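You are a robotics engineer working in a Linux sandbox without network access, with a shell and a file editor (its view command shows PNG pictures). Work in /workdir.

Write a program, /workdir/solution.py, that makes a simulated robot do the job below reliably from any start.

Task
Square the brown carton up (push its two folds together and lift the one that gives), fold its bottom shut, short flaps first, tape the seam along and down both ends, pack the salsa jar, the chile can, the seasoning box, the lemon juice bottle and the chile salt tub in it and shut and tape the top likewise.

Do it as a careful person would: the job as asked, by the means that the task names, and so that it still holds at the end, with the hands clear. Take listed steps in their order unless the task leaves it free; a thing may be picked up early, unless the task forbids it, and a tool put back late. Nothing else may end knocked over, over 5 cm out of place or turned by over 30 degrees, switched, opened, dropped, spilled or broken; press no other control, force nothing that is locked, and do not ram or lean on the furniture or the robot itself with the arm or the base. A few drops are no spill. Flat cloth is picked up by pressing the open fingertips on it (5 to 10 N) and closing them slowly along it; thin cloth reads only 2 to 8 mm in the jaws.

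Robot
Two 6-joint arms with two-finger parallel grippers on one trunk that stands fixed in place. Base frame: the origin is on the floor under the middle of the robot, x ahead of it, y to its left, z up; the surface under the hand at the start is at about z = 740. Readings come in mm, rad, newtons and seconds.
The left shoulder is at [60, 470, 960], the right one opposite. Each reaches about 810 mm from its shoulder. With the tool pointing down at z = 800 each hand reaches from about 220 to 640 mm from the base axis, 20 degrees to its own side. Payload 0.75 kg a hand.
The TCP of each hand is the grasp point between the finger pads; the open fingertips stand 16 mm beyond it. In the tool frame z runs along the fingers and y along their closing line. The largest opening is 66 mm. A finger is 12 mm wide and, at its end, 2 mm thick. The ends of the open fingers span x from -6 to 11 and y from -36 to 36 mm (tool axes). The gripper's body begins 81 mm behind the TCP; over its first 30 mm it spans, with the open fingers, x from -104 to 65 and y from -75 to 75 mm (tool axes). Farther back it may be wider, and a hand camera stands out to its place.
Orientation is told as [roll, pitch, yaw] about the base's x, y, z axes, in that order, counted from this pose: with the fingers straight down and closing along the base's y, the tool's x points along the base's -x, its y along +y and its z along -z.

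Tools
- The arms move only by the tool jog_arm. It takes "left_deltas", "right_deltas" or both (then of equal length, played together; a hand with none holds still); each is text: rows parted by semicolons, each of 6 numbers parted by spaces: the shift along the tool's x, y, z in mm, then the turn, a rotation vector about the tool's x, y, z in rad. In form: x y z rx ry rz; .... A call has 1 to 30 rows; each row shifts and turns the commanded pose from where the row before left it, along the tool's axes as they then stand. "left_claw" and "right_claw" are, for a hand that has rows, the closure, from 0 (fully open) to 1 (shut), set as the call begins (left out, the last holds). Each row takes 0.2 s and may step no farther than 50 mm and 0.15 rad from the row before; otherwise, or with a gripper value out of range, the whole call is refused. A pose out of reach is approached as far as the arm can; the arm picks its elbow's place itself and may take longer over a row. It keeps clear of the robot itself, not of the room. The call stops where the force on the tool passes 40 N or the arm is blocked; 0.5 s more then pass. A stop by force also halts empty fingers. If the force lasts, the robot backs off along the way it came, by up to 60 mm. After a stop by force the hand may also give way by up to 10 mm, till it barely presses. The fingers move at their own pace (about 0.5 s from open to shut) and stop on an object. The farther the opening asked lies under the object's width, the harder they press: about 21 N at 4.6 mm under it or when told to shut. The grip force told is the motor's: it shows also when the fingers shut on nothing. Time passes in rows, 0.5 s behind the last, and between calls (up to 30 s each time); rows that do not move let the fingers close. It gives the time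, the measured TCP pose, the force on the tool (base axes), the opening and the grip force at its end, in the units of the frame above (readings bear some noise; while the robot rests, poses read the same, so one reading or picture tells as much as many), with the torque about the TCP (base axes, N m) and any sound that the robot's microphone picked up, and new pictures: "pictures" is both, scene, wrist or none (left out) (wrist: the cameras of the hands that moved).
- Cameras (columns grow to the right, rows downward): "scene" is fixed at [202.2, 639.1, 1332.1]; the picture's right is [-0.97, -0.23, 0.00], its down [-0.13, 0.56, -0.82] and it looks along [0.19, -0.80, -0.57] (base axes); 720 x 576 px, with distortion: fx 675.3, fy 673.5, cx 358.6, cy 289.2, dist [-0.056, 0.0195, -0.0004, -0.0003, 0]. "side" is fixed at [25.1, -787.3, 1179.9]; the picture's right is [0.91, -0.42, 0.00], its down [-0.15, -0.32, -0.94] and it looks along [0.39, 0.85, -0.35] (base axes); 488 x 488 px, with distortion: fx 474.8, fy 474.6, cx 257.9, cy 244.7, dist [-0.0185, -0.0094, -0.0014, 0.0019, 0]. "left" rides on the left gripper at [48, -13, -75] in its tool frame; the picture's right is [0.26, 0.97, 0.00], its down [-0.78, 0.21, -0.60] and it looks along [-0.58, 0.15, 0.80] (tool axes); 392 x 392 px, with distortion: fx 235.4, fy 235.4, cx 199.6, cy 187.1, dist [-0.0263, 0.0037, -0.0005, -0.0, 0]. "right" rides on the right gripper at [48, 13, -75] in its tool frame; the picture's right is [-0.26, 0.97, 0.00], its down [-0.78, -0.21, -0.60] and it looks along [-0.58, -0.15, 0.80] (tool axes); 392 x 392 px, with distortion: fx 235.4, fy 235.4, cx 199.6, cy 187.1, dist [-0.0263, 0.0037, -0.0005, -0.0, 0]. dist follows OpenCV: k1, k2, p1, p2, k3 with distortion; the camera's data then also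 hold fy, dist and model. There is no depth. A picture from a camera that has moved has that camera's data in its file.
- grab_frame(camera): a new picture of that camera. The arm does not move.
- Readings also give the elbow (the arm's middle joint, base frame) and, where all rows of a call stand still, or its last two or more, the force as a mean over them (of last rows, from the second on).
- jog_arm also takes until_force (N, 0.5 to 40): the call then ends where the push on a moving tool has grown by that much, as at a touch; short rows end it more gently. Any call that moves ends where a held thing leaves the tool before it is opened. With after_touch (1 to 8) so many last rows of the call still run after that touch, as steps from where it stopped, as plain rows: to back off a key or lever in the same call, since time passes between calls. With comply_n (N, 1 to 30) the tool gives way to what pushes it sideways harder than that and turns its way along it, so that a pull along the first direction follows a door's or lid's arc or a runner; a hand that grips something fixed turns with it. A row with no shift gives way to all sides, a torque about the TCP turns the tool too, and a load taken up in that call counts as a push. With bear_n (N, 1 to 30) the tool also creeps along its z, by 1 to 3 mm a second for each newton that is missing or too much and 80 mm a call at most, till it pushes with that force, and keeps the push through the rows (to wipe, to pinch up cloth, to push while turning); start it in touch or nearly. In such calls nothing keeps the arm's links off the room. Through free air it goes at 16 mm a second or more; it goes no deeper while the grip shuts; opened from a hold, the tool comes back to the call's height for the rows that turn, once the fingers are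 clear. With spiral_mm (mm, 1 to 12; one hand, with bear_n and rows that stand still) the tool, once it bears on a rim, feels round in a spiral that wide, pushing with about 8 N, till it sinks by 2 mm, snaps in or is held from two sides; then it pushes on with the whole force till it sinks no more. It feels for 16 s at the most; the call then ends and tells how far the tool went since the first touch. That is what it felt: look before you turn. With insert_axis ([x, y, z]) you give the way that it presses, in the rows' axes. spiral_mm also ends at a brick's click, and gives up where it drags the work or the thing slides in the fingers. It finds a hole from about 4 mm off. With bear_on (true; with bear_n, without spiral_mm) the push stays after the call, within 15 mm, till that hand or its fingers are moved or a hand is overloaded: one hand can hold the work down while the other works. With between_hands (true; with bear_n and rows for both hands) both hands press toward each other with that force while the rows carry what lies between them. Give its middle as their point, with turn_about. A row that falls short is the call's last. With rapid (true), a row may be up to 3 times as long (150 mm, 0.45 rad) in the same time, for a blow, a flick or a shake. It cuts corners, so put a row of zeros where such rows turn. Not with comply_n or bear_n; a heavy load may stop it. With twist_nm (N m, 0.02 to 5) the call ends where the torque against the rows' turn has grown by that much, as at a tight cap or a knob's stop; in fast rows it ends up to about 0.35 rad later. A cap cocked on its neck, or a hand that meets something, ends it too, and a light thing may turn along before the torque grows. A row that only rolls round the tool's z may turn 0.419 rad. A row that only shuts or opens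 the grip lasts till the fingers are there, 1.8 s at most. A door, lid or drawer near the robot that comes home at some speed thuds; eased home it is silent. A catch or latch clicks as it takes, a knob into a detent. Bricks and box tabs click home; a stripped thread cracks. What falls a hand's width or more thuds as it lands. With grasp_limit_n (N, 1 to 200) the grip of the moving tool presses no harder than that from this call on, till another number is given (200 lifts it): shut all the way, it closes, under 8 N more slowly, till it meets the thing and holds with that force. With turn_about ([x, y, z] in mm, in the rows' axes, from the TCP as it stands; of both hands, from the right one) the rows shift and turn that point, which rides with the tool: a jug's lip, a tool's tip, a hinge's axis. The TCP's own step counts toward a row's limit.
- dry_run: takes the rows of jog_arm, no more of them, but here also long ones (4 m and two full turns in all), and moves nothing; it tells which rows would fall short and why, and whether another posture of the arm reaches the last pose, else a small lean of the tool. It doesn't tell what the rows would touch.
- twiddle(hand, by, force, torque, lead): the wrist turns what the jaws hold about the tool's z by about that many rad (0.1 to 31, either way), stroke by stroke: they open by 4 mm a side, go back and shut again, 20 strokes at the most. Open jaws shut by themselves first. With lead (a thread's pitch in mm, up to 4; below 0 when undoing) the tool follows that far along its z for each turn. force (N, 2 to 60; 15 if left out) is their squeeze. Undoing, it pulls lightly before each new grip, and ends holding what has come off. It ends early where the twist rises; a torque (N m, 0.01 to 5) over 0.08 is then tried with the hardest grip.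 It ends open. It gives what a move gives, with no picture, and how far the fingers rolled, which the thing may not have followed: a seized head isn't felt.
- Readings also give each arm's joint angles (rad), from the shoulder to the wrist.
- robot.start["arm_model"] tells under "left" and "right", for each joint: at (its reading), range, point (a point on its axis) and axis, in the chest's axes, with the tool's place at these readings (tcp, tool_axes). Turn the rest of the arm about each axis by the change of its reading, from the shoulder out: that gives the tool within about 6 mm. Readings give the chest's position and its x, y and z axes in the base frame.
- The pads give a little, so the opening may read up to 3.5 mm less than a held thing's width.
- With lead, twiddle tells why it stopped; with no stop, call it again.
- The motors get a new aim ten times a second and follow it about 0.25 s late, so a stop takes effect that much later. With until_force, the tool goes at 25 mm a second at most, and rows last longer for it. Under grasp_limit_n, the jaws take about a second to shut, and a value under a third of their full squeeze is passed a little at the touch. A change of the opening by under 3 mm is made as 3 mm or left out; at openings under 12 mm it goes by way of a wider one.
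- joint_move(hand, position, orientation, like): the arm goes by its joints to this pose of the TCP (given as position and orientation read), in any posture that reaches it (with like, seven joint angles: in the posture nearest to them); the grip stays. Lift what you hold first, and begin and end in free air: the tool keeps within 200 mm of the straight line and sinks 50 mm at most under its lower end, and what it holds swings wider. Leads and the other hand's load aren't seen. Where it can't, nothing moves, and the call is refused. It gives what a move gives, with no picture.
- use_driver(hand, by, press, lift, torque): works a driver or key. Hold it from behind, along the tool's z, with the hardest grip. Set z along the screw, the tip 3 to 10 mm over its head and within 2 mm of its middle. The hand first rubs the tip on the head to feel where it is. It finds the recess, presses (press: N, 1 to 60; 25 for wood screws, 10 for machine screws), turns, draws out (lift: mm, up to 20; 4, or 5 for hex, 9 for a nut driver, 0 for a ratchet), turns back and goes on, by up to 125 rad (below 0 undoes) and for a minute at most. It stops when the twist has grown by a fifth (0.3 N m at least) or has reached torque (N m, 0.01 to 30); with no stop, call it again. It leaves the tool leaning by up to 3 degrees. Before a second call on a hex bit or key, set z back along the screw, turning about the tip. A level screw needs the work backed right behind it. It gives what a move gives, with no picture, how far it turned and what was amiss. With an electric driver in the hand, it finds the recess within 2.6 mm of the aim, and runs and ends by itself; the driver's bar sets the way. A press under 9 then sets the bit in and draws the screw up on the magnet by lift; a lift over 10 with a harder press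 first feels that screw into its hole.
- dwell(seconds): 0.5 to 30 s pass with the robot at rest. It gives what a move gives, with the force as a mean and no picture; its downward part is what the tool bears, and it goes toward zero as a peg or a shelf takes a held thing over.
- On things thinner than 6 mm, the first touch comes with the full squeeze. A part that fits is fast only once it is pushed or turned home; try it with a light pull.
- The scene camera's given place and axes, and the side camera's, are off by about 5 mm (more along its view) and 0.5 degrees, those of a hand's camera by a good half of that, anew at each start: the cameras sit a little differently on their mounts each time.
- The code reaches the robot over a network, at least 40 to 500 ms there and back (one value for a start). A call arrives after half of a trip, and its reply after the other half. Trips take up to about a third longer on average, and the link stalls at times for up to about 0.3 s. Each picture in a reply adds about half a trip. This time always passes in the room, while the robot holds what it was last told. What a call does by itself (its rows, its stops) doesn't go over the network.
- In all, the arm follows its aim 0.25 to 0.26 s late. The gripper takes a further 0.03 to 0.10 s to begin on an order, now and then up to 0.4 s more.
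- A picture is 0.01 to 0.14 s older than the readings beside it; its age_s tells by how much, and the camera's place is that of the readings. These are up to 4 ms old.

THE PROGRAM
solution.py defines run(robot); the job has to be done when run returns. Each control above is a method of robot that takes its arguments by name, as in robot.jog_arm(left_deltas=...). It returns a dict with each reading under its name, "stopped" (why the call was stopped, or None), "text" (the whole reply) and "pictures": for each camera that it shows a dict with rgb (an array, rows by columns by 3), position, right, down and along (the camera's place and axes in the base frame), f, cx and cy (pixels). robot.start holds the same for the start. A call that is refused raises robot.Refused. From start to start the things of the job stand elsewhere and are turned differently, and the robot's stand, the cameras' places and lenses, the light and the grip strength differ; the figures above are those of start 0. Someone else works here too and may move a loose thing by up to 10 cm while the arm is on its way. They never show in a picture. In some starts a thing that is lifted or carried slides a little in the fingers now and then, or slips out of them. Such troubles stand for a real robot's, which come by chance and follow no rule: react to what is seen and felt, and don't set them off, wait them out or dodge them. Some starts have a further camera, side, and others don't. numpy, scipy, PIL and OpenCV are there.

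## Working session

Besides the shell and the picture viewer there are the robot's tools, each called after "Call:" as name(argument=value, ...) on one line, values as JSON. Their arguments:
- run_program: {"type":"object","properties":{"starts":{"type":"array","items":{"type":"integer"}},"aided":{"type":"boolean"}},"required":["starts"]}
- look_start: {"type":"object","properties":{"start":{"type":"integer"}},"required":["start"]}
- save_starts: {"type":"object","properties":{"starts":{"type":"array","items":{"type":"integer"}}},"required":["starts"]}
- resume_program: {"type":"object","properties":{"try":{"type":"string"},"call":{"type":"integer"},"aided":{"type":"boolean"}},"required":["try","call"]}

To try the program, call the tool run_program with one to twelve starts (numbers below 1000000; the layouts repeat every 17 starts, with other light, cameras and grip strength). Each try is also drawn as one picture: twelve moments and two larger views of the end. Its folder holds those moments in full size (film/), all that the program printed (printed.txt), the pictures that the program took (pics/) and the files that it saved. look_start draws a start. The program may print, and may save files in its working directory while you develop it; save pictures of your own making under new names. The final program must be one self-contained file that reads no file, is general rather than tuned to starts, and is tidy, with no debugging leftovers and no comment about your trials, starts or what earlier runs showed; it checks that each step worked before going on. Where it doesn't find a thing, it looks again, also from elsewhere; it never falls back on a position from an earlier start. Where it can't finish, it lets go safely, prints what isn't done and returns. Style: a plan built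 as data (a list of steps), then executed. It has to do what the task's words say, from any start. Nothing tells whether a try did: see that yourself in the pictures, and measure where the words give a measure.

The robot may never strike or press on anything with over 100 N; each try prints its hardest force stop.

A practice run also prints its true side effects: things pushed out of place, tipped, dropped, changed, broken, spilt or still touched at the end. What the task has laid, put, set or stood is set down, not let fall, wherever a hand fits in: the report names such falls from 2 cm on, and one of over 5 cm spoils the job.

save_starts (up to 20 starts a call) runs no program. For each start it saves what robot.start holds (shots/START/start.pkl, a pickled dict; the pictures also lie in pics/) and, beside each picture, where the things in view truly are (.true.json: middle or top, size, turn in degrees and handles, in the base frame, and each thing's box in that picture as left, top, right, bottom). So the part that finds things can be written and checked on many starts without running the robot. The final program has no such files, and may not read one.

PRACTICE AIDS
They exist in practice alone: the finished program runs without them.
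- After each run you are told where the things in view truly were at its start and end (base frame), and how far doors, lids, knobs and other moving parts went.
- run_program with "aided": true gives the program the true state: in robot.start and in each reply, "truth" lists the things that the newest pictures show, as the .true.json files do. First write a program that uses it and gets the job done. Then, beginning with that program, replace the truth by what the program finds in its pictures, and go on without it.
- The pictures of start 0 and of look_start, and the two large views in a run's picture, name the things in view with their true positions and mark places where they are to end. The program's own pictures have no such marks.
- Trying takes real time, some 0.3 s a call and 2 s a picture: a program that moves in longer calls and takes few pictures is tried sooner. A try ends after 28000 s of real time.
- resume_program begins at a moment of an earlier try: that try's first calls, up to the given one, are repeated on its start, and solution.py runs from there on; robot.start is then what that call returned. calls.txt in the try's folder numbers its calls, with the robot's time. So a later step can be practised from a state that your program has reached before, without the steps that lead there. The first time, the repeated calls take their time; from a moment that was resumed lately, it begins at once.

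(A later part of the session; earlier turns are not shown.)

View /tmp/m.png

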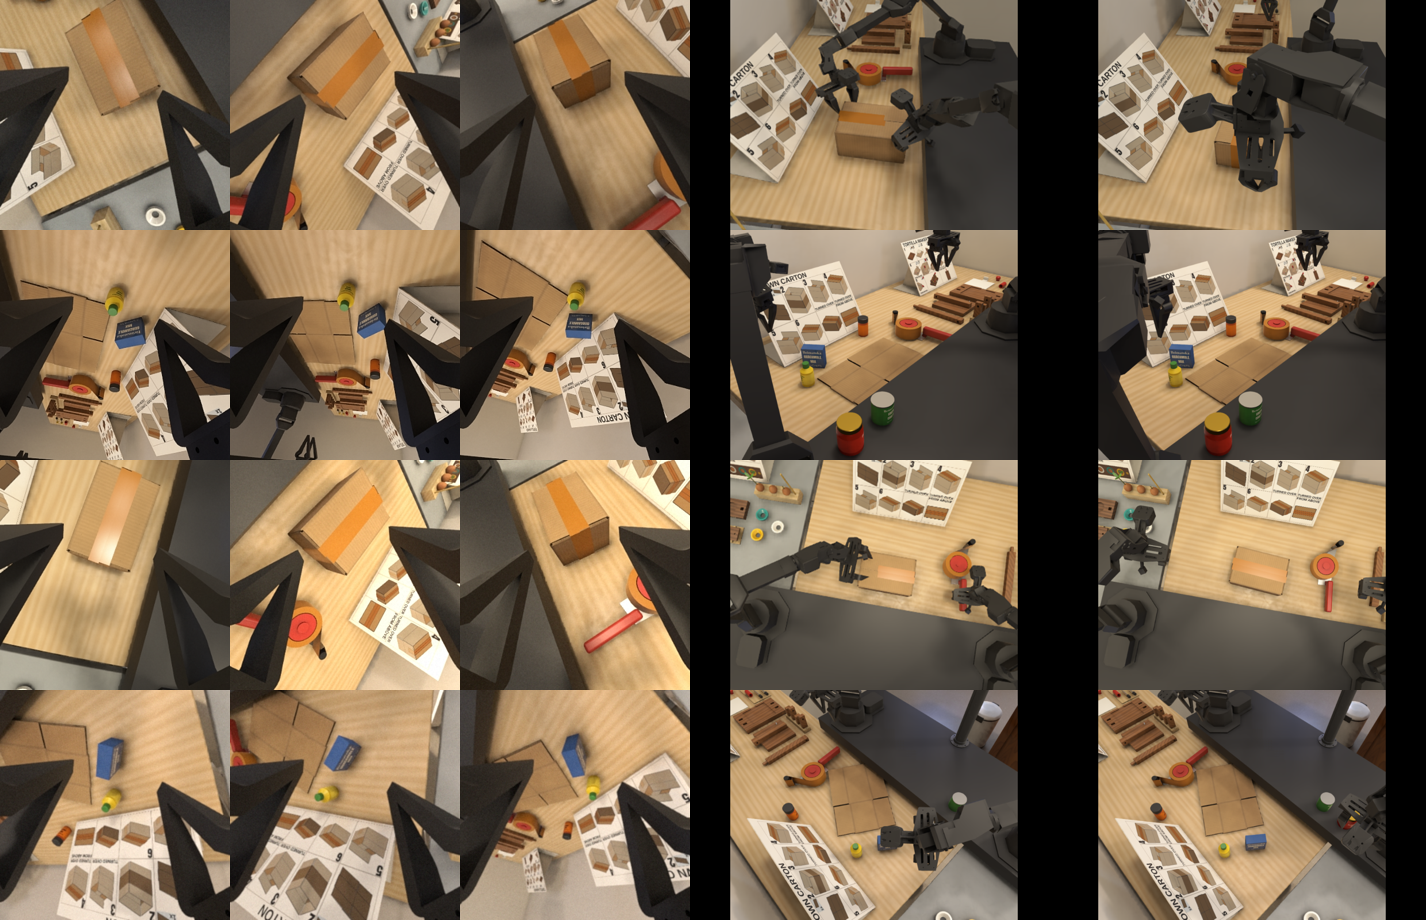

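Call:
run_program(starts=[43,44,57,85])

```text
start 43: the program ran to its end; ended at 1137 s after 594 calls; force stops 0; side effects: none; picture: runs/130_start43/film.png
truly, at the start (base frame, mm): brown carton middle [385.0, 50.0, 742.0], turned -95.0 degrees; salsa jar middle [518.0, 269.0, 778.0], turned 72.0 degrees; brown carton inside top [338.0, 54.0, 813.0], turned -95.0 degrees; chile can middle [366.0, 253.0, 770.0], turned 158.0 degrees; seasoning box middle [575.0, 174.0, 779.0], turned 48.0 degrees; lemon juice bottle middle [564.0, 2.0, 782.0], turned 40.0 degrees; chile salt tub middle [543.0, -97.0, 781.0], turned 77.0 degrees; brown carton back wall middle [374.0, -89.0, 751.0], turned to 178.0 degrees (shut 90.0, open 0.0); brown carton back bottom flap middle [286.0, -82.0, 751.0], turned to 0.0 degrees (shut 90.0, open 0.0); brown carton right wall middle [372.0, -124.0, 744.0], turned to 2.0 degrees (shut 90.0, open 0.0); brown carton right bottom flap middle [287.0, -117.0, 744.0], turned to -0.0 degrees (shut 90.0, open 0.0); brown carton back top flap middle [463.0, -96.0, 751.0], turned to 0.0 degrees (shut 90.0, open 0.0); brown carton left wall middle [388.0, 85.0, 748.0], turned to 2.0 degrees (shut 90.0, open 0.0); brown carton left bottom flap middle [304.0, 92.0, 748.0], turned to 0.0 degrees (shut 90.0, open 0.0); red tape gun middle [406.0, -283.0, 769.0], turned 5.0 degrees; brown carton front bottom flap middle [297.0, 57.0, 742.0], turned to 0.0 degrees (shut 90.0, open 0.0)
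truly, at the end (base frame, mm): brown carton middle [394.0, -9.0, 795.0], turned -94.0 degrees; salsa jar middle [284.0, 41.0, 785.0], turned -93.0 degrees; chile can middle [277.0, -49.0, 777.0], turned 133.0 degrees; seasoning box middle [341.0, -8.0, 782.0], turned 176.0 degrees; lemon juice bottle middle [355.0, -61.0, 789.0], turned -36.0 degrees; chile salt tub middle [365.0, 49.0, 788.0], turned -7.0 degrees; brown carton right top flap middle [316.0, -77.0, 844.0], turned to 90.0 degrees (shut 90.0, open 0.0); red tape gun middle [406.0, -281.0, 769.0], turned 5.0 degrees; brown carton right wall middle [314.0, -112.0, 795.0], turned to 88.6 degrees (shut 90.0, open 0.0); brown carton left top flap middle [328.0, 65.0, 844.0], turned to 90.0 degrees (shut 90.0, open 0.0); brown carton left wall middle [329.0, 101.0, 795.0], turned to 88.6 degrees (shut 90.0, open 0.0); tall press post middle [280.0, -581.0, 790.0], turned -90.0 degrees; brown carton back top flap middle [286.0, -5.0, 848.0], turned to 90.3 degrees (shut 90.0, open 0.0); brown carton front top flap middle [358.0, -7.0, 848.0], turned to 90.3 degrees (shut 90.0, open 0.0); press lever middle [449.0, -513.0, 751.0], turned -90.0 degrees; brown carton right bottom flap middle [316.0, -77.0, 745.0], turned to 89.7 degrees (shut 90.0, open 0.0)
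truly, parts that move: brown carton back wall turns from 90 (shut) to 0 (open) degrees: 178 at the start, 45 to 178 on the way, 91.4 at the end; brown carton back bottom flap turns from 90 (shut) to 0 (open) degrees: 0 at the start, -14.6 to 90.3 on the way, 90 at the end; brown carton right wall turns from 90 (shut) to 0 (open) degrees: 2 at the start, 2 to 135 on the way, 88.6 at the end; brown carton right bottom flap turns from 90 (shut) to 0 (open) degrees: -0 at the start, -0 to 165.3 on the way, 89.7 at the end; brown carton back top flap turns from 90 (shut) to 0 (open) degrees: 0 at the start, -2.7 to 90.4 on the way, 90.3 at the end; brown carton left wall turns from 90 (shut) to 0 (open) degrees: 2 at the start, 2 to 135 on the way, 88.6 at the end; brown carton left bottom flap turns from 90 (shut) to 0 (open) degrees: 0 at the start, 0 to 165.4 on the way, 89.7 at the end; brown carton front bottom flap turns from 90 (shut) to 0 (open) degrees: 0 at the start, -0.1 to 90.3 on the way, 90 at the end
Trouble in the step "spread the top flaps": the top flaps do not stay spread
The carton is packed, shut and taped.

start 44: the program ran to its end; ended at 995 s after 583 calls; force stops 0; side effects: none; picture: runs/130_start44/film.png
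truly, at the start (base frame, mm): brown carton middle [283.0, -6.0, 742.0], turned -103.0 degrees; salsa jar middle [244.0, 268.0, 778.0], turned -118.0 degrees; brown carton inside top [238.0, 5.0, 813.0], turned -103.0 degrees; chile can middle [374.0, 220.0, 770.0], turned -20.0 degrees; seasoning box middle [500.0, 177.0, 779.0], turned 56.0 degrees; lemon juice bottle middle [463.0, -61.0, 782.0], turned -45.0 degrees; chile salt tub middle [539.0, 11.0, 781.0], turned -51.0 degrees; brown carton front top flap middle [370.0, -26.0, 742.0], turned to 0.0 degrees (shut 90.0, open 0.0); brown carton back top flap middle [338.0, -162.0, 751.0], turned to 0.0 degrees (shut 90.0, open 0.0); brown carton left top flap middle [374.0, 9.0, 748.0], turned to 0.0 degrees (shut 90.0, open 0.0); brown carton back wall middle [251.0, -142.0, 751.0], turned to 178.0 degrees (shut 90.0, open 0.0); brown carton left wall middle [291.0, 28.0, 748.0], turned to 2.0 degrees (shut 90.0, open 0.0); brown carton right top flap middle [326.0, -196.0, 744.0], turned to -0.0 degrees (shut 90.0, open 0.0); brown carton right wall middle [243.0, -176.0, 744.0], turned to 2.0 degrees (shut 90.0, open 0.0); brown carton front bottom flap middle [197.0, 14.0, 742.0], turned to 0.0 degrees (shut 90.0, open 0.0); brown carton back bottom flap middle [165.0, -122.0, 751.0], turned to 0.0 degrees (shut 90.0, open 0.0)
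truly, at the end (base frame, mm): brown carton middle [383.0, 1.0, 795.0], turned -93.0 degrees; salsa jar middle [269.0, -40.0, 785.0], turned 118.0 degrees; brown carton inside top [311.0, 6.0, 748.0], turned -93.0 degrees; chile can middle [277.0, 50.0, 777.0], turned 125.0 degrees; seasoning box middle [333.0, -1.0, 782.0], turned 176.0 degrees; lemon juice bottle middle [352.0, 60.0, 789.0], turned -160.0 degrees; chile salt tub middle [344.0, -57.0, 788.0], turned -51.0 degrees; red tape gun middle [364.0, -327.0, 769.0], turned 4.0 degrees; brown carton right top flap middle [306.0, -67.0, 844.0], turned to 90.0 degrees (shut 90.0, open 0.0); brown carton left top flap middle [316.0, 75.0, 844.0], turned to 90.0 degrees (shut 90.0, open 0.0); brown carton right wall middle [304.0, -102.0, 795.0], turned to 88.9 degrees (shut 90.0, open 0.0); brown carton left wall middle [317.0, 111.0, 795.0], turned to 88.9 degrees (shut 90.0, open 0.0); white pit collar middle [441.0, 480.0, 749.0], turned -90.0 degrees; brown carton back top flap middle [275.0, 5.0, 848.0], turned to 90.3 degrees (shut 90.0, open 0.0); brown carton front top flap middle [347.0, 3.0, 848.0], turned to 90.3 degrees (shut 90.0, open 0.0); bamboo stake middle [592.0, 420.0, 852.0], turned -90.0 degrees
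truly, parts that move: brown carton front top flap turns from 90 (shut) to 0 (open) degrees: 0 at the start, -0.2 to 90.3 on the way, 90.3 at the end; brown carton back top flap turns from 90 (shut) to 0 (open) degrees: 0 at the start, -1.3 to 90.4 on the way, 90.3 at the end; brown carton left top flap turns from 90 (shut) to 0 (open) degrees: 0 at the start, -49.4 to 97.5 on the way, 90 at the end; brown carton back wall turns from 90 (shut) to 0 (open) degrees: 178 at the start, 45 to 178 on the way, 91.1 at the end; brown carton left wall turns from 90 (shut) to 0 (open) degrees: 2 at the start, 2 to 135 on the way, 88.9 at the end; brown carton right top flap turns from 90 (shut) to 0 (open) degrees: -0 at the start, -49 to 98.1 on the way, 90 at the end; brown carton right wall turns from 90 (shut) to 0 (open) degrees: 2 at the start, 2 to 135 on the way, 88.9 at the end; brown carton front bottom flap turns from 90 (shut) to 0 (open) degrees: 0 at the start, 0 to 90.3 on the way, 90 at the end
The carton is packed, shut and taped.

start 57: the program ran to its end; ended at 1130 s after 577 calls; force stops 0; side effects: none; picture: runs/130_start57/film.png
truly, at the start (base frame, mm): brown carton middle [315.0, 25.0, 742.0], turned -90.0 degrees; salsa jar middle [312.0, 266.0, 778.0], turned 62.0 degrees; brown carton inside top [268.0, 25.0, 813.0], turned -90.0 degrees; chile can middle [320.0, 184.0, 770.0], turned -88.0 degrees; seasoning box middle [506.0, 81.0, 779.0], turned -143.0 degrees; lemon juice bottle middle [441.0, 161.0, 782.0], turned 164.0 degrees; chile salt tub middle [530.0, -193.0, 781.0], turned 100.0 degrees; brown carton back wall middle [315.0, -115.0, 751.0], turned to 178.0 degrees (shut 90.0, open 0.0); brown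 carton back top flap middle [404.0, -115.0, 751.0], turned to 0.0 degrees (shut 90.0, open 0.0); brown carton right wall middle [315.0, -150.0, 744.0], turned to 2.0 degrees (shut 90.0, open 0.0); brown carton right top flap middle [400.0, -150.0, 744.0], turned to -0.0 degrees (shut 90.0, open 0.0); bamboo stake middle [592.0, 420.0, 852.0], turned -90.0 degrees; brown carton back bottom flap middle [226.0, -115.0, 751.0], turned to 0.0 degrees (shut 90.0, open 0.0); brown carton front top flap middle [404.0, 25.0, 742.0], turned to 0.0 degrees (shut 90.0, open 0.0); brown carton left wall middle [315.0, 60.0, 748.0], turned to 2.0 degrees (shut 90.0, open 0.0); brown carton right bottom flap middle [230.0, -150.0, 744.0], turned to -0.0 degrees (shut 90.0, open 0.0)
truly, at the end (base frame, mm): brown carton middle [380.0, -4.0, 795.0], turned -96.0 degrees; salsa jar middle [265.0, -39.0, 785.0], turned -96.0 degrees; brown carton inside top [309.0, 4.0, 748.0], turned -96.0 degrees; chile can middle [274.0, 50.0, 777.0], turned 66.0 degrees; seasoning box middle [331.0, 1.0, 782.0], turned -6.0 degrees; lemon juice bottle middle [338.0, -59.0, 789.0], turned -14.0 degrees; chile salt tub middle [355.0, 59.0, 788.0], turned 72.0 degrees; red tape gun middle [360.0, -332.0, 769.0], turned 4.0 degrees; brown carton right top flap middle [300.0, -68.0, 844.0], turned to 90.0 degrees (shut 90.0, open 0.0); brown carton left top flap middle [316.0, 74.0, 844.0], turned to 90.0 degrees (shut 90.0, open 0.0); brown carton right wall middle [297.0, -103.0, 795.0], turned to 88.9 degrees (shut 90.0, open 0.0); brown carton left wall middle [320.0, 109.0, 795.0], turned to 88.9 degrees (shut 90.0, open 0.0); white pit collar middle [441.0, 480.0, 749.0], turned -90.0 degrees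; brown carton back top flap middle [272.0, 5.0, 848.0], turned to 90.3 degrees (shut 90.0, open 0.0); brown carton front top flap middle [344.0, 0.0, 848.0], turned to 90.3 degrees (shut 90.0, open 0.0); bamboo stake middle [592.0, 420.0, 852.0], turned -90.0 degrees
truly, parts that move: brown carton back wall turns from 90 (shut) to 0 (open) degrees: 178 at the start, 45 to 178 on the way, 91.1 at the end; brown carton back top flap turns from 90 (shut) to 0 (open) degrees: 0 at the start, -2.1 to 90.4 on the way, 90.3 at the end; brown carton right wall turns from 90 (shut) to 0 (open) degrees: 2 at the start, 2 to 135 on the way, 88.9 at the end; brown carton right top flap turns from 90 (shut) to 0 (open) degrees: -0 at the start, -49 to 97.3 on the way, 90 at the end; brown carton back bottom flap turns from 90 (shut) to 0 (open) degrees: 0 at the start, -16.2 to 90.3 on the way, 90 at the end; brown carton front top flap turns from 90 (shut) to 0 (open) degrees: 0 at the start, -0.5 to 90.3 on the way, 90.3 at the end; brown carton left wall turns from 90 (shut) to 0 (open) degrees: 2 at the start, 2 to 135 on the way, 88.9 at the end; brown carton right bottom flap turns from 90 (shut) to 0 (open) degrees: -0 at the start, -0 to 164.8 on the way, 89.7 at the end
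The carton is packed, shut and taped.

start 85: the program ran to its end; ended at 1081 s after 575 calls; force stops 0; side effects: none; picture: runs/130_start85/film.png
truly, at the start (base frame, mm): brown carton middle [344.0, -85.0, 742.0], turned -122.0 degrees; salsa jar middle [342.0, 190.0, 778.0], turned 100.0 degrees; brown carton inside top [304.0, -60.0, 813.0], turned -122.0 degrees; chile can middle [251.0, 164.0, 770.0], turned -148.0 degrees; seasoning box middle [386.0, 105.0, 779.0], turned 142.0 degrees; lemon juice bottle middle [493.0, 44.0, 782.0], turned 34.0 degrees; chile salt tub middle [582.0, -267.0, 781.0], turned -111.0 degrees; brown carton back top flap middle [346.0, -251.0, 751.0], turned to 0.0 degrees (shut 90.0, open 0.0); brown carton front top flap middle [420.0, -132.0, 742.0], turned to 0.0 degrees (shut 90.0, open 0.0); brown carton back wall middle [271.0, -204.0, 751.0], turned to 178.0 degrees (shut 90.0, open 0.0); red tape gun middle [356.0, -383.0, 769.0], turned 5.0 degrees; brown carton left top flap middle [435.0, -100.0, 748.0], turned to 0.0 degrees (shut 90.0, open 0.0); brown carton left bottom flap middle [290.0, -11.0, 748.0], turned to 0.0 degrees (shut 90.0, open 0.0); brown carton right wall middle [252.0, -234.0, 744.0], turned to 2.0 degrees (shut 90.0, open 0.0); brown carton left wall middle [363.0, -55.0, 748.0], turned to 2.0 degrees (shut 90.0, open 0.0); brown carton front bottom flap middle [269.0, -38.0, 742.0], turned to 0.0 degrees (shut 90.0, open 0.0)
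truly, at the end (base frame, mm): brown carton middle [381.0, -4.0, 795.0], turned -96.0 degrees; salsa jar middle [264.0, -40.0, 785.0], turned -86.0 degrees; brown carton inside top [309.0, 4.0, 748.0], turned -96.0 degrees; chile can middle [272.0, 49.0, 777.0], turned 66.0 degrees; seasoning box middle [331.0, -8.0, 782.0], turned -7.0 degrees; lemon juice bottle middle [341.0, -63.0, 789.0], turned 115.0 degrees; chile salt tub middle [352.0, 55.0, 788.0], turned -156.0 degrees; red tape gun middle [356.0, -379.0, 769.0], turned 4.0 degrees; brown carton right top flap middle [301.0, -68.0, 844.0], turned to 90.0 degrees (shut 90.0, open 0.0); brown carton left top flap middle [317.0, 73.0, 844.0], turned to 90.0 degrees (shut 90.0, open 0.0); brown carton right wall middle [298.0, -104.0, 795.0], turned to 89.0 degrees (shut 90.0, open 0.0); brown carton left wall middle [320.0, 109.0, 795.0], turned to 89.0 degrees (shut 90.0, open 0.0); white pit collar middle [441.0, 430.0, 749.0], turned -90.0 degrees; yellow pit collar middle [391.0, 515.0, 749.0], turned -90.0 degrees; bamboo stake middle [592.0, 370.0, 852.0], turned -90.0 degrees; brown carton back top flap middle [273.0, 5.0, 848.0], turned to 90.3 degrees (shut 90.0, open 0.0)
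truly, parts that move: brown carton back top flap turns from 90 (shut) to 0 (open) degrees: 0 at the start, -2.5 to 90.3 on the way, 90.3 at the end; brown carton front top flap turns from 90 (shut) to 0 (open) degrees: 0 at the start, -0.2 to 90.3 on the way, 90.3 at the end; brown carton back wall turns from 90 (shut) to 0 (open) degrees: 178 at the start, 45 to 178 on the way, 91 at the end; brown carton left top flap turns from 90 (shut) to 0 (open) degrees: 0 at the start, -49.7 to 97.8 on the way, 90 at the end; brown carton left bottom flap turns from 90 (shut) to 0 (open) degrees: 0 at the start, 0 to 165.2 on the way, 89.7 at the end; brown carton right wall turns from 90 (shut) to 0 (open) degrees: 2 at the start, 2 to 135 on the way, 89 at the end; brown carton left wall turns from 90 (shut) to 0 (open) degrees: 2 at the start, 2 to 135 on the way, 89 at the end; brown carton front bottom flap turns from 90 (shut) to 0 (open) degrees: 0 at the start, -0.4 to 90.3 on the way, 90 at the end
The carton is packed, shut and taped.
```

```bash
cd /workdir; timeout 60 python3 dev/ends.py 130; cat dev/ends.py; ls runs/130_start43/pics | wc -l; ls runs/130_start43/pics | head -5
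```

```text
130_start43 130_start44 130_start57 130_start85 """last three hand pictures and last film frame of runs -> /tmp/m.png"""
import sys,glob
from PIL import Image
rows=[]
for d in sorted(x for a in sys.argv[1:] for x in glob.glob(f'/workdir/runs/{a}*')):
    fs=sorted(glob.glob(d+'/pics/*.png'),key=lambda x:int(x.split('/')[-1].split('_')[0]))
    hand=[f for f in fs if 'left' in f[-12:] or 'right' in f[-12:]][-3:]
    rows.append([Image.open(f).convert('RGB') for f in hand+sorted(glob.glob(d+'/film/*.png'))[-2:]]); print(d[14:],end=' ')
H=230; rows=[[i.resize((i.width*H//i.height,H)) for i in r] for r in rows]
m=Image.new('RGB',(max(sum(i.width for i in r) for r in rows),H*len(rows)))
for y,r in enumerate(rows):
    x=0
    for i in r: m.paste(i,(x,y*H)); x+=i.width
m.save('/tmp/m.png')
238
000_left.json
000_left.png
000_right.json
000_right.png
000_scene.json
```

View /tmp/m.png

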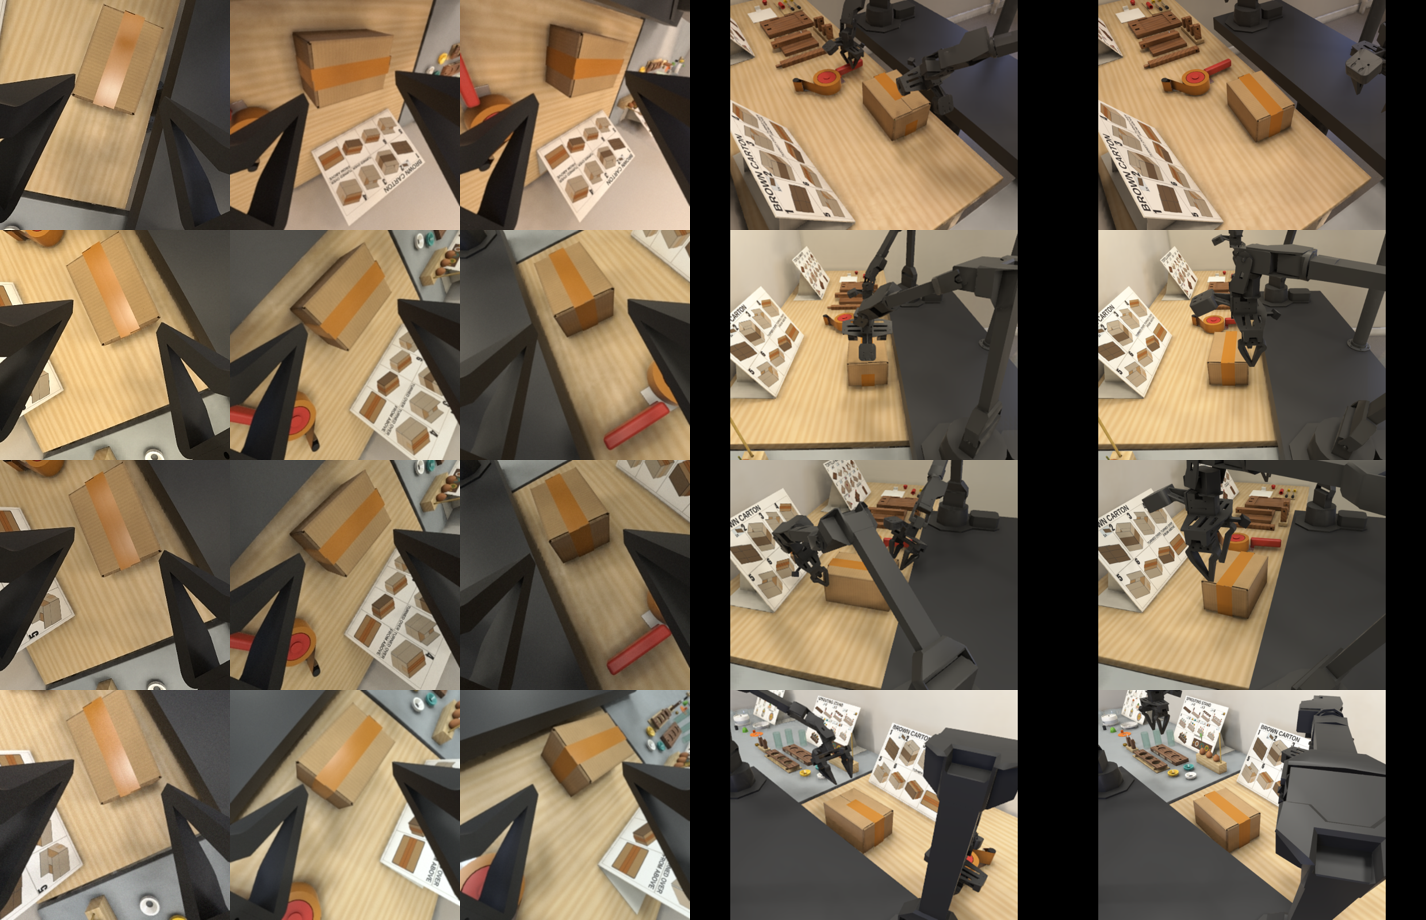

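```bash
cd /workdir; ls runs/130_start43/pics/*.png | sed 's/.*\///' | tr '\n' ' '; cat runs/130_start43/pics/$(ls runs/130_start43/pics | grep json | sed -n 70p) | head -c 600; echo; cat dev/mm.py
```

```text
000_left.png 000_right.png 000_scene.png 000_side.png 005_left.png 006_right.png 008_left.png 009_right.png 012_left.png 013_right.png 014_scene.png 015_side.png 018_right.png 020_right.png 023_right.png 025_right.png 028_right.png 030_left.png 033_left.png 035_left.png 038_left.png 040_left.png 043_left.png 057_left.png 075_left.png 076_right.png 086_left.png 087_right.png 097_left.png 098_right.png 108_left.png 109_right.png 127_left.png 128_right.png 139_left.png 140_right.png 154_left.png 155_right.png 167_left.png 168_right.png 175_left.png 176_right.png 186_left.png 187_right.png 197_left.png 198_right.png 208_left.png 209_right.png 211_right.png 224_left.png 226_left.png 258_right.png 260_left.png 261_right.png 263_right.png 270_left.png 271_right.png 280_left.png 281_right.png 283_right.png 294_left.png 296_left.png 327_right.png 329_left.png 330_right.png 332_right.png 342_left.png 343_right.png 348_left.png 349_right.png 355_left.png 356_right.png 361_left.png 362_right.png 367_scene.png 368_side.png 370_left.png 371_right.png 378_left.png 379_right.png 381_left.png 390_right.png 399_left.png 401_left.png 412_right.png 420_left.png 422_left.png 432_right.png 442_left.png 444_right.png 454_left.png 465_right.png 467_right.png 478_left.png 486_right.png 493_left.png 494_right.png 512_left.png 513_right.png 527_left.png 528_right.png 530_right.png 541_left.png 543_left.png 575_right.png 577_left.png 578_right.png 580_right.png 586_left.png 587_right.png 595_left.png 596_right.png 598_right.png 610_left.png 612_left.png 642_right.png 644_left.png 645_right.png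 647_right.png {"position": [283.2, -213.5, 1106.6], "right": [0.1933, 0.7924, 0.5787], "down": [0.8954, -0.3835, 0.226], "along": [0.4011, 0.4745, -0.7836], "f": 235.4, "cx": 199.6, "cy": 187.1, "fy": 235.4, "dist": [-0.0263, 0.0037, -0.0005, -0.0, 0], "model": "radial", "age_s": 0.044}
"""mm.py cols width file... -> /tmp/m.png"""
import sys
from PIL import Image,ImageDraw
c,w=int(sys.argv[1]),int(sys.argv[2]); I=[Image.open(f).convert('RGB') for f in sys.argv[3:]]
I=[i.resize((w,int(w*i.size[1]/i.size[0])),Image.LANCZOS) for i in I]; h=max(i.size[1] for i in I)
M=Image.new('RGB',(w*c,h*((len(I)+c-1)//c)))
for k,i in enumerate(I): ImageDraw.Draw(i).text((3,3),sys.argv[3+k].split('/')[-1],fill=(0,255,255)); M.paste(i,(w*(k%c),h*(k//c)))
M.save('/tmp/m.png')
```

```bash
cd /workdir/runs/130_start43/pics; python3 /workdir/dev/mm.py 4 370 342_left.png 343_right.png 348_left.png 349_right.png 355_left.png 356_right.png 361_left.png 362_right.png 367_scene.png 370_left.png 378_left.png 379_right.png
```

```text
(no output)
```

View /tmp/m.png

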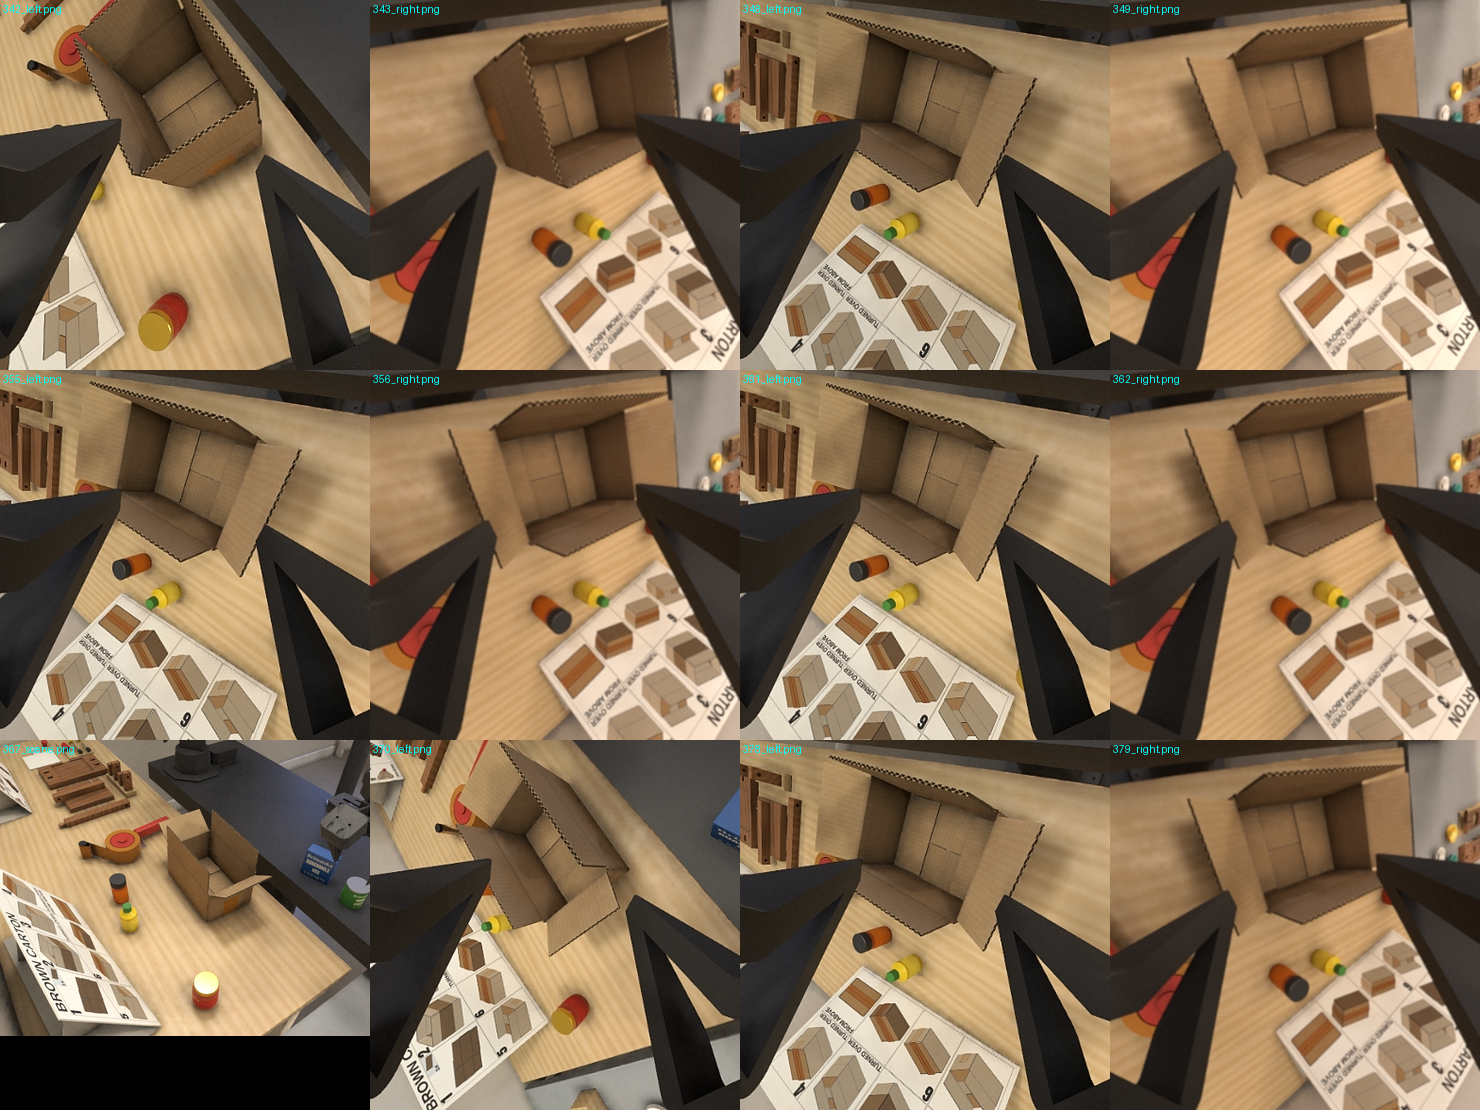

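```bash
cd /workdir; grep -h "^== 15 \|^== 21 \|^== 22 \|^== 23 " runs/12[15]_*/full.txt | sort | cut -c1-120; cat src/d_carton.py | sed -n '/^def scan/,/^def [a-z_]*(.*):$/p'; sed -n '/^def search/,$p' src/d_carton.py src/e_fit.py | head -60
```

```text
== 15 (11s) 498.3 t=498 C 249,3,795 y88 t90 a=90 LT=-49 RT=-52
== 15 (11s) 509.4 t=509 C 246,0,795 y88 t90 a=89 LT=-50 RT=-49
== 15 (12s) 551.1 t=551 C 243,0,795 y89 t90 a=90 LT=-50 RT=-50
== 15 (12s) 636.6 t=637 C 241,2,795 y86 t90 a=88 LT=-49 RT=-49
== 15 (13s) 629.4 t=629 C 236,0,795 y89 t90 a=89 LT=-50 RT=-50
== 15 (14s) 623.1 t=623 C 238,-3,795 y87 t90 a=88 LT=-50 RT=-49
== 15 (14s) 627.9 t=628 C 235,-1,795 y86 t90 a=88 LT=-50 RT=-49
== 15 (24s) 623.1 t=623 C 239,-2,795 y87 t90 a=89 LT=-51 RT=-50
== 21 (14s) 693.4 t=693 C 246,0,795 y88 t90 a=89 LT=42 RT=34 jar 357,44,785 can 349,-50,777 box 297,-1,783 bottle 274,60
== 21 (15s) 683.8 t=684 C 249,0,795 y88 t90 a=90 LT=45 RT=36 jar 360,-46,785 can 360,44,777 box 297,3,783 bottle 273,44,
== 21 (15s) 741.6 t=742 C 243,0,795 y89 t90 a=90 LT=42 RT=40 jar 353,-49,785 can 354,45,777 box 290,-4,783 bottle 273,-5
== 21 (15s) 829.8 t=830 C 241,2,795 y86 t90 a=88 LT=43 RT=31 jar 356,43,785 can 350,-47,777 box 290,1,783 bottle 285,60,
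== 21 (16s) 827.0 t=827 C 239,-2,795 y87 t90 a=89 LT=40 RT=31 jar 353,42,785 can 347,-51,777 box 285,5,783 bottle 275,51
== 21 (16s) 833.4 t=833 C 238,-2,795 y87 t90 a=88 LT=39 RT=36 jar 350,40,785 can 346,-52,777 box 286,-1,783 bottle 272,5
== 21 (16s) 840.2 t=840 C 236,-1,795 y89 t90 a=89 LT=31 RT=36 jar 348,44,785 can 342,-47,777 box 281,1,783 bottle 266,59
== 21 (17s) 880.8 t=881 C 235,-1,795 y86 t90 a=88 LT=36 RT=36 jar 344,-50,785 can 348,41,777 box 280,3,783 bottle 271,60
== 22 (26s) 710.1 t=710 C 231,0,795 y88 t90 a=90 BT=43 LT=86 RT=86 jar 343,-46,785 can 344,44,777 box 280,3,783 bottle 2
== 22 (26s) 719.2 t=719 C 230,0,795 y89 t90 a=89 BT=44 LT=85 RT=87 jar 341,45,785 can 335,-48,777 box 282,-1,783 bottle 
== 22 (27s) 857.0 t=857 C 225,4,795 y87 t90 a=88 BT=43 LT=84 RT=88 jar 339,46,785 can 334,-44,777 box 273,4,783 bottle 2
== 22 (28s) 770.0 t=770 C 231,-1,795 y90 t90 a=90 BT=44 LT=86 RT=86 jar 343,-48,785 can 343,46,777 box 278,-4,783 bottle
== 22 (28s) 854.9 t=855 C 224,1,795 y87 t90 a=89 BT=44 LT=85 RT=87 jar 339,44,785 can 332,-48,777 box 270,7,783 bottle 2
== 22 (28s) 861.8 t=862 C 221,0,795 y86 t90 a=88 BT=44 LT=85 RT=88 jar 334,41,785 can 329,-51,777 box 269,1,783 bottle 2
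== 22 (29s) 869.4 t=869 C 222,1,795 y89 t90 a=89 BT=44 LT=85 RT=87 jar 334,45,785 can 329,-46,777 box 267,3,783 bottle 2
== 22 (33s) 914.0 t=914 C 220,-1,795 y88 t90 a=88 BT=44 LT=84 RT=88 jar 331,-47,785 can 333,44,777 box 265,4,783 bottle 
== 23 (15s) 725.4 t=725 C 231,0,795 y88 t90 a=90 BT=48 FT=43 LT=86 RT=87 jar 343,-46,785 can 344,44,777 box 280,3,783 bo
== 23 (15s) 733.9 t=734 C 230,-1,795 y89 t90 a=89 BT=48 FT=42 LT=87 RT=88 jar 341,45,785 can 335,-49,777 box 282,-1,783 
== 23 (15s) 785.4 t=785 C 231,-1,795 y90 t90 a=90 BT=46 FT=44 LT=86 RT=86 jar 343,-48,785 can 343,46,777 box 278,-4,783 
== 23 (18s) 932.4 t=932 C 220,-1,795 y88 t90 a=88 BT=48 FT=42 LT=87 RT=88 jar 332,-48,785 can 332,43,777 box 265,4,783 b
== 23 (21s) 877.7 t=878 C 225,4,795 y87 t90 a=88 BT=52 FT=44 LT=88 RT=88 jar 339,46,785 can 334,-44,777 box 273,4,783 bo
== 23 (22s) 876.4 t=876 C 224,1,795 y87 t90 a=89 BT=52 FT=43 LT=87 RT=88 jar 339,44,785 can 332,-48,777 box 271,8,783 bo
== 23 (22s) 883.6 t=884 C 221,0,795 y86 t90 a=88 BT=52 FT=45 LT=88 RT=88 jar 334,41,785 can 329,-51,777 box 270,1,783 bo
== 23 (23s) 892.7 t=893 C 225,5,795 y87 t90 a=89 BT=51 FT=44 LT=87 RT=88 jar 339,46,785 can 330,-45,777 box 271,5,783 bo
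def search_scores(picture, pose, carton, xs, ys, yaws):
    """How well the carton's edges fit a picture when it is shifted and turned: sums and counts, by yaw, x and y."""
    plates = carton.plates()
    outline = Outline(picture, pose, plates, 22.0, whole=True)
    reach = 0.6 * (xs[1] - xs[0]) * picture.focal[0] / norm(carton.middle - pose[0])
    maps, local = picture.edge_maps(int(np.clip(round(reach), 1, 6))), outline.points(plates) - carton.middle
    shifts = np.array([(x, y, 0) for x in xs for y in ys], np.float32)[:, None]
    sums, counts = [], []
    for yaw in yaws:
        points, along = (v @ about(2, rad(yaw)).T for v in (local, outline.along))
        points = points + carton.middle
        tangent = picture.project(points + along, pose)[0] - picture.project(points, pose)[0]
        way = np.rint(np.arctan2(tangent[:, 1], tangent[:, 0]) * 8 / np.pi).astype(int) % 8
        pixels, depth = picture.project(points + shifts, pose)
        seen, at = picture.shows(pixels, depth), np.clip(pixels + 0.5, 0, picture.size - 1).astype(int)
        sums.append((maps[way, at[..., 1], at[..., 0]] * seen).sum(1))
        counts.append(seen.sum(1))
    return (np.array(v).reshape(len(yaws), len(xs), len(ys)) for v in (sums, counts))


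def search(views, carton, reach, swing, step=6.0):
    """The carton moved to where its edges best fit some pictures (each with its pose), and how well they do."""
    xs, ys = (np.arange(-r, r + 0.1, step) for r in np.broadcast_to(reach, 2))
    yaws = np.arange(-swing, swing + 0.1, step / 2)
    sums, counts = np.sum([list(search_scores(*view, carton, xs, ys, yaws)) for view in views], axis=0)
    scores = sums / (counts + 25)
    k, i, j = np.unravel_index(scores.argmax(), scores.shape)
    return carton.changed({'x': xs[i], 'y': ys[j], 'yaw': yaws[k]}), float(scores.max())


def scan(views, carton, name, angles):
    """The carton with one of its angles set to the value whose edges best fit some pictures."""
    def fit(angle):
        plates, total = carton.set({name: angle}).plates(), 0.0
        for view in views:
            outline = Outline(*view, plates, 14.0)
            if len(outline.pixels):
                moving = outline.index == 4 + FLAPS.index(name) if name in FLAPS else True
                total += ((outline.response(2)[0].max(1) - 0.45) * moving).sum()
        return total
    return carton.set({name: max(angles, key=fit)})
```

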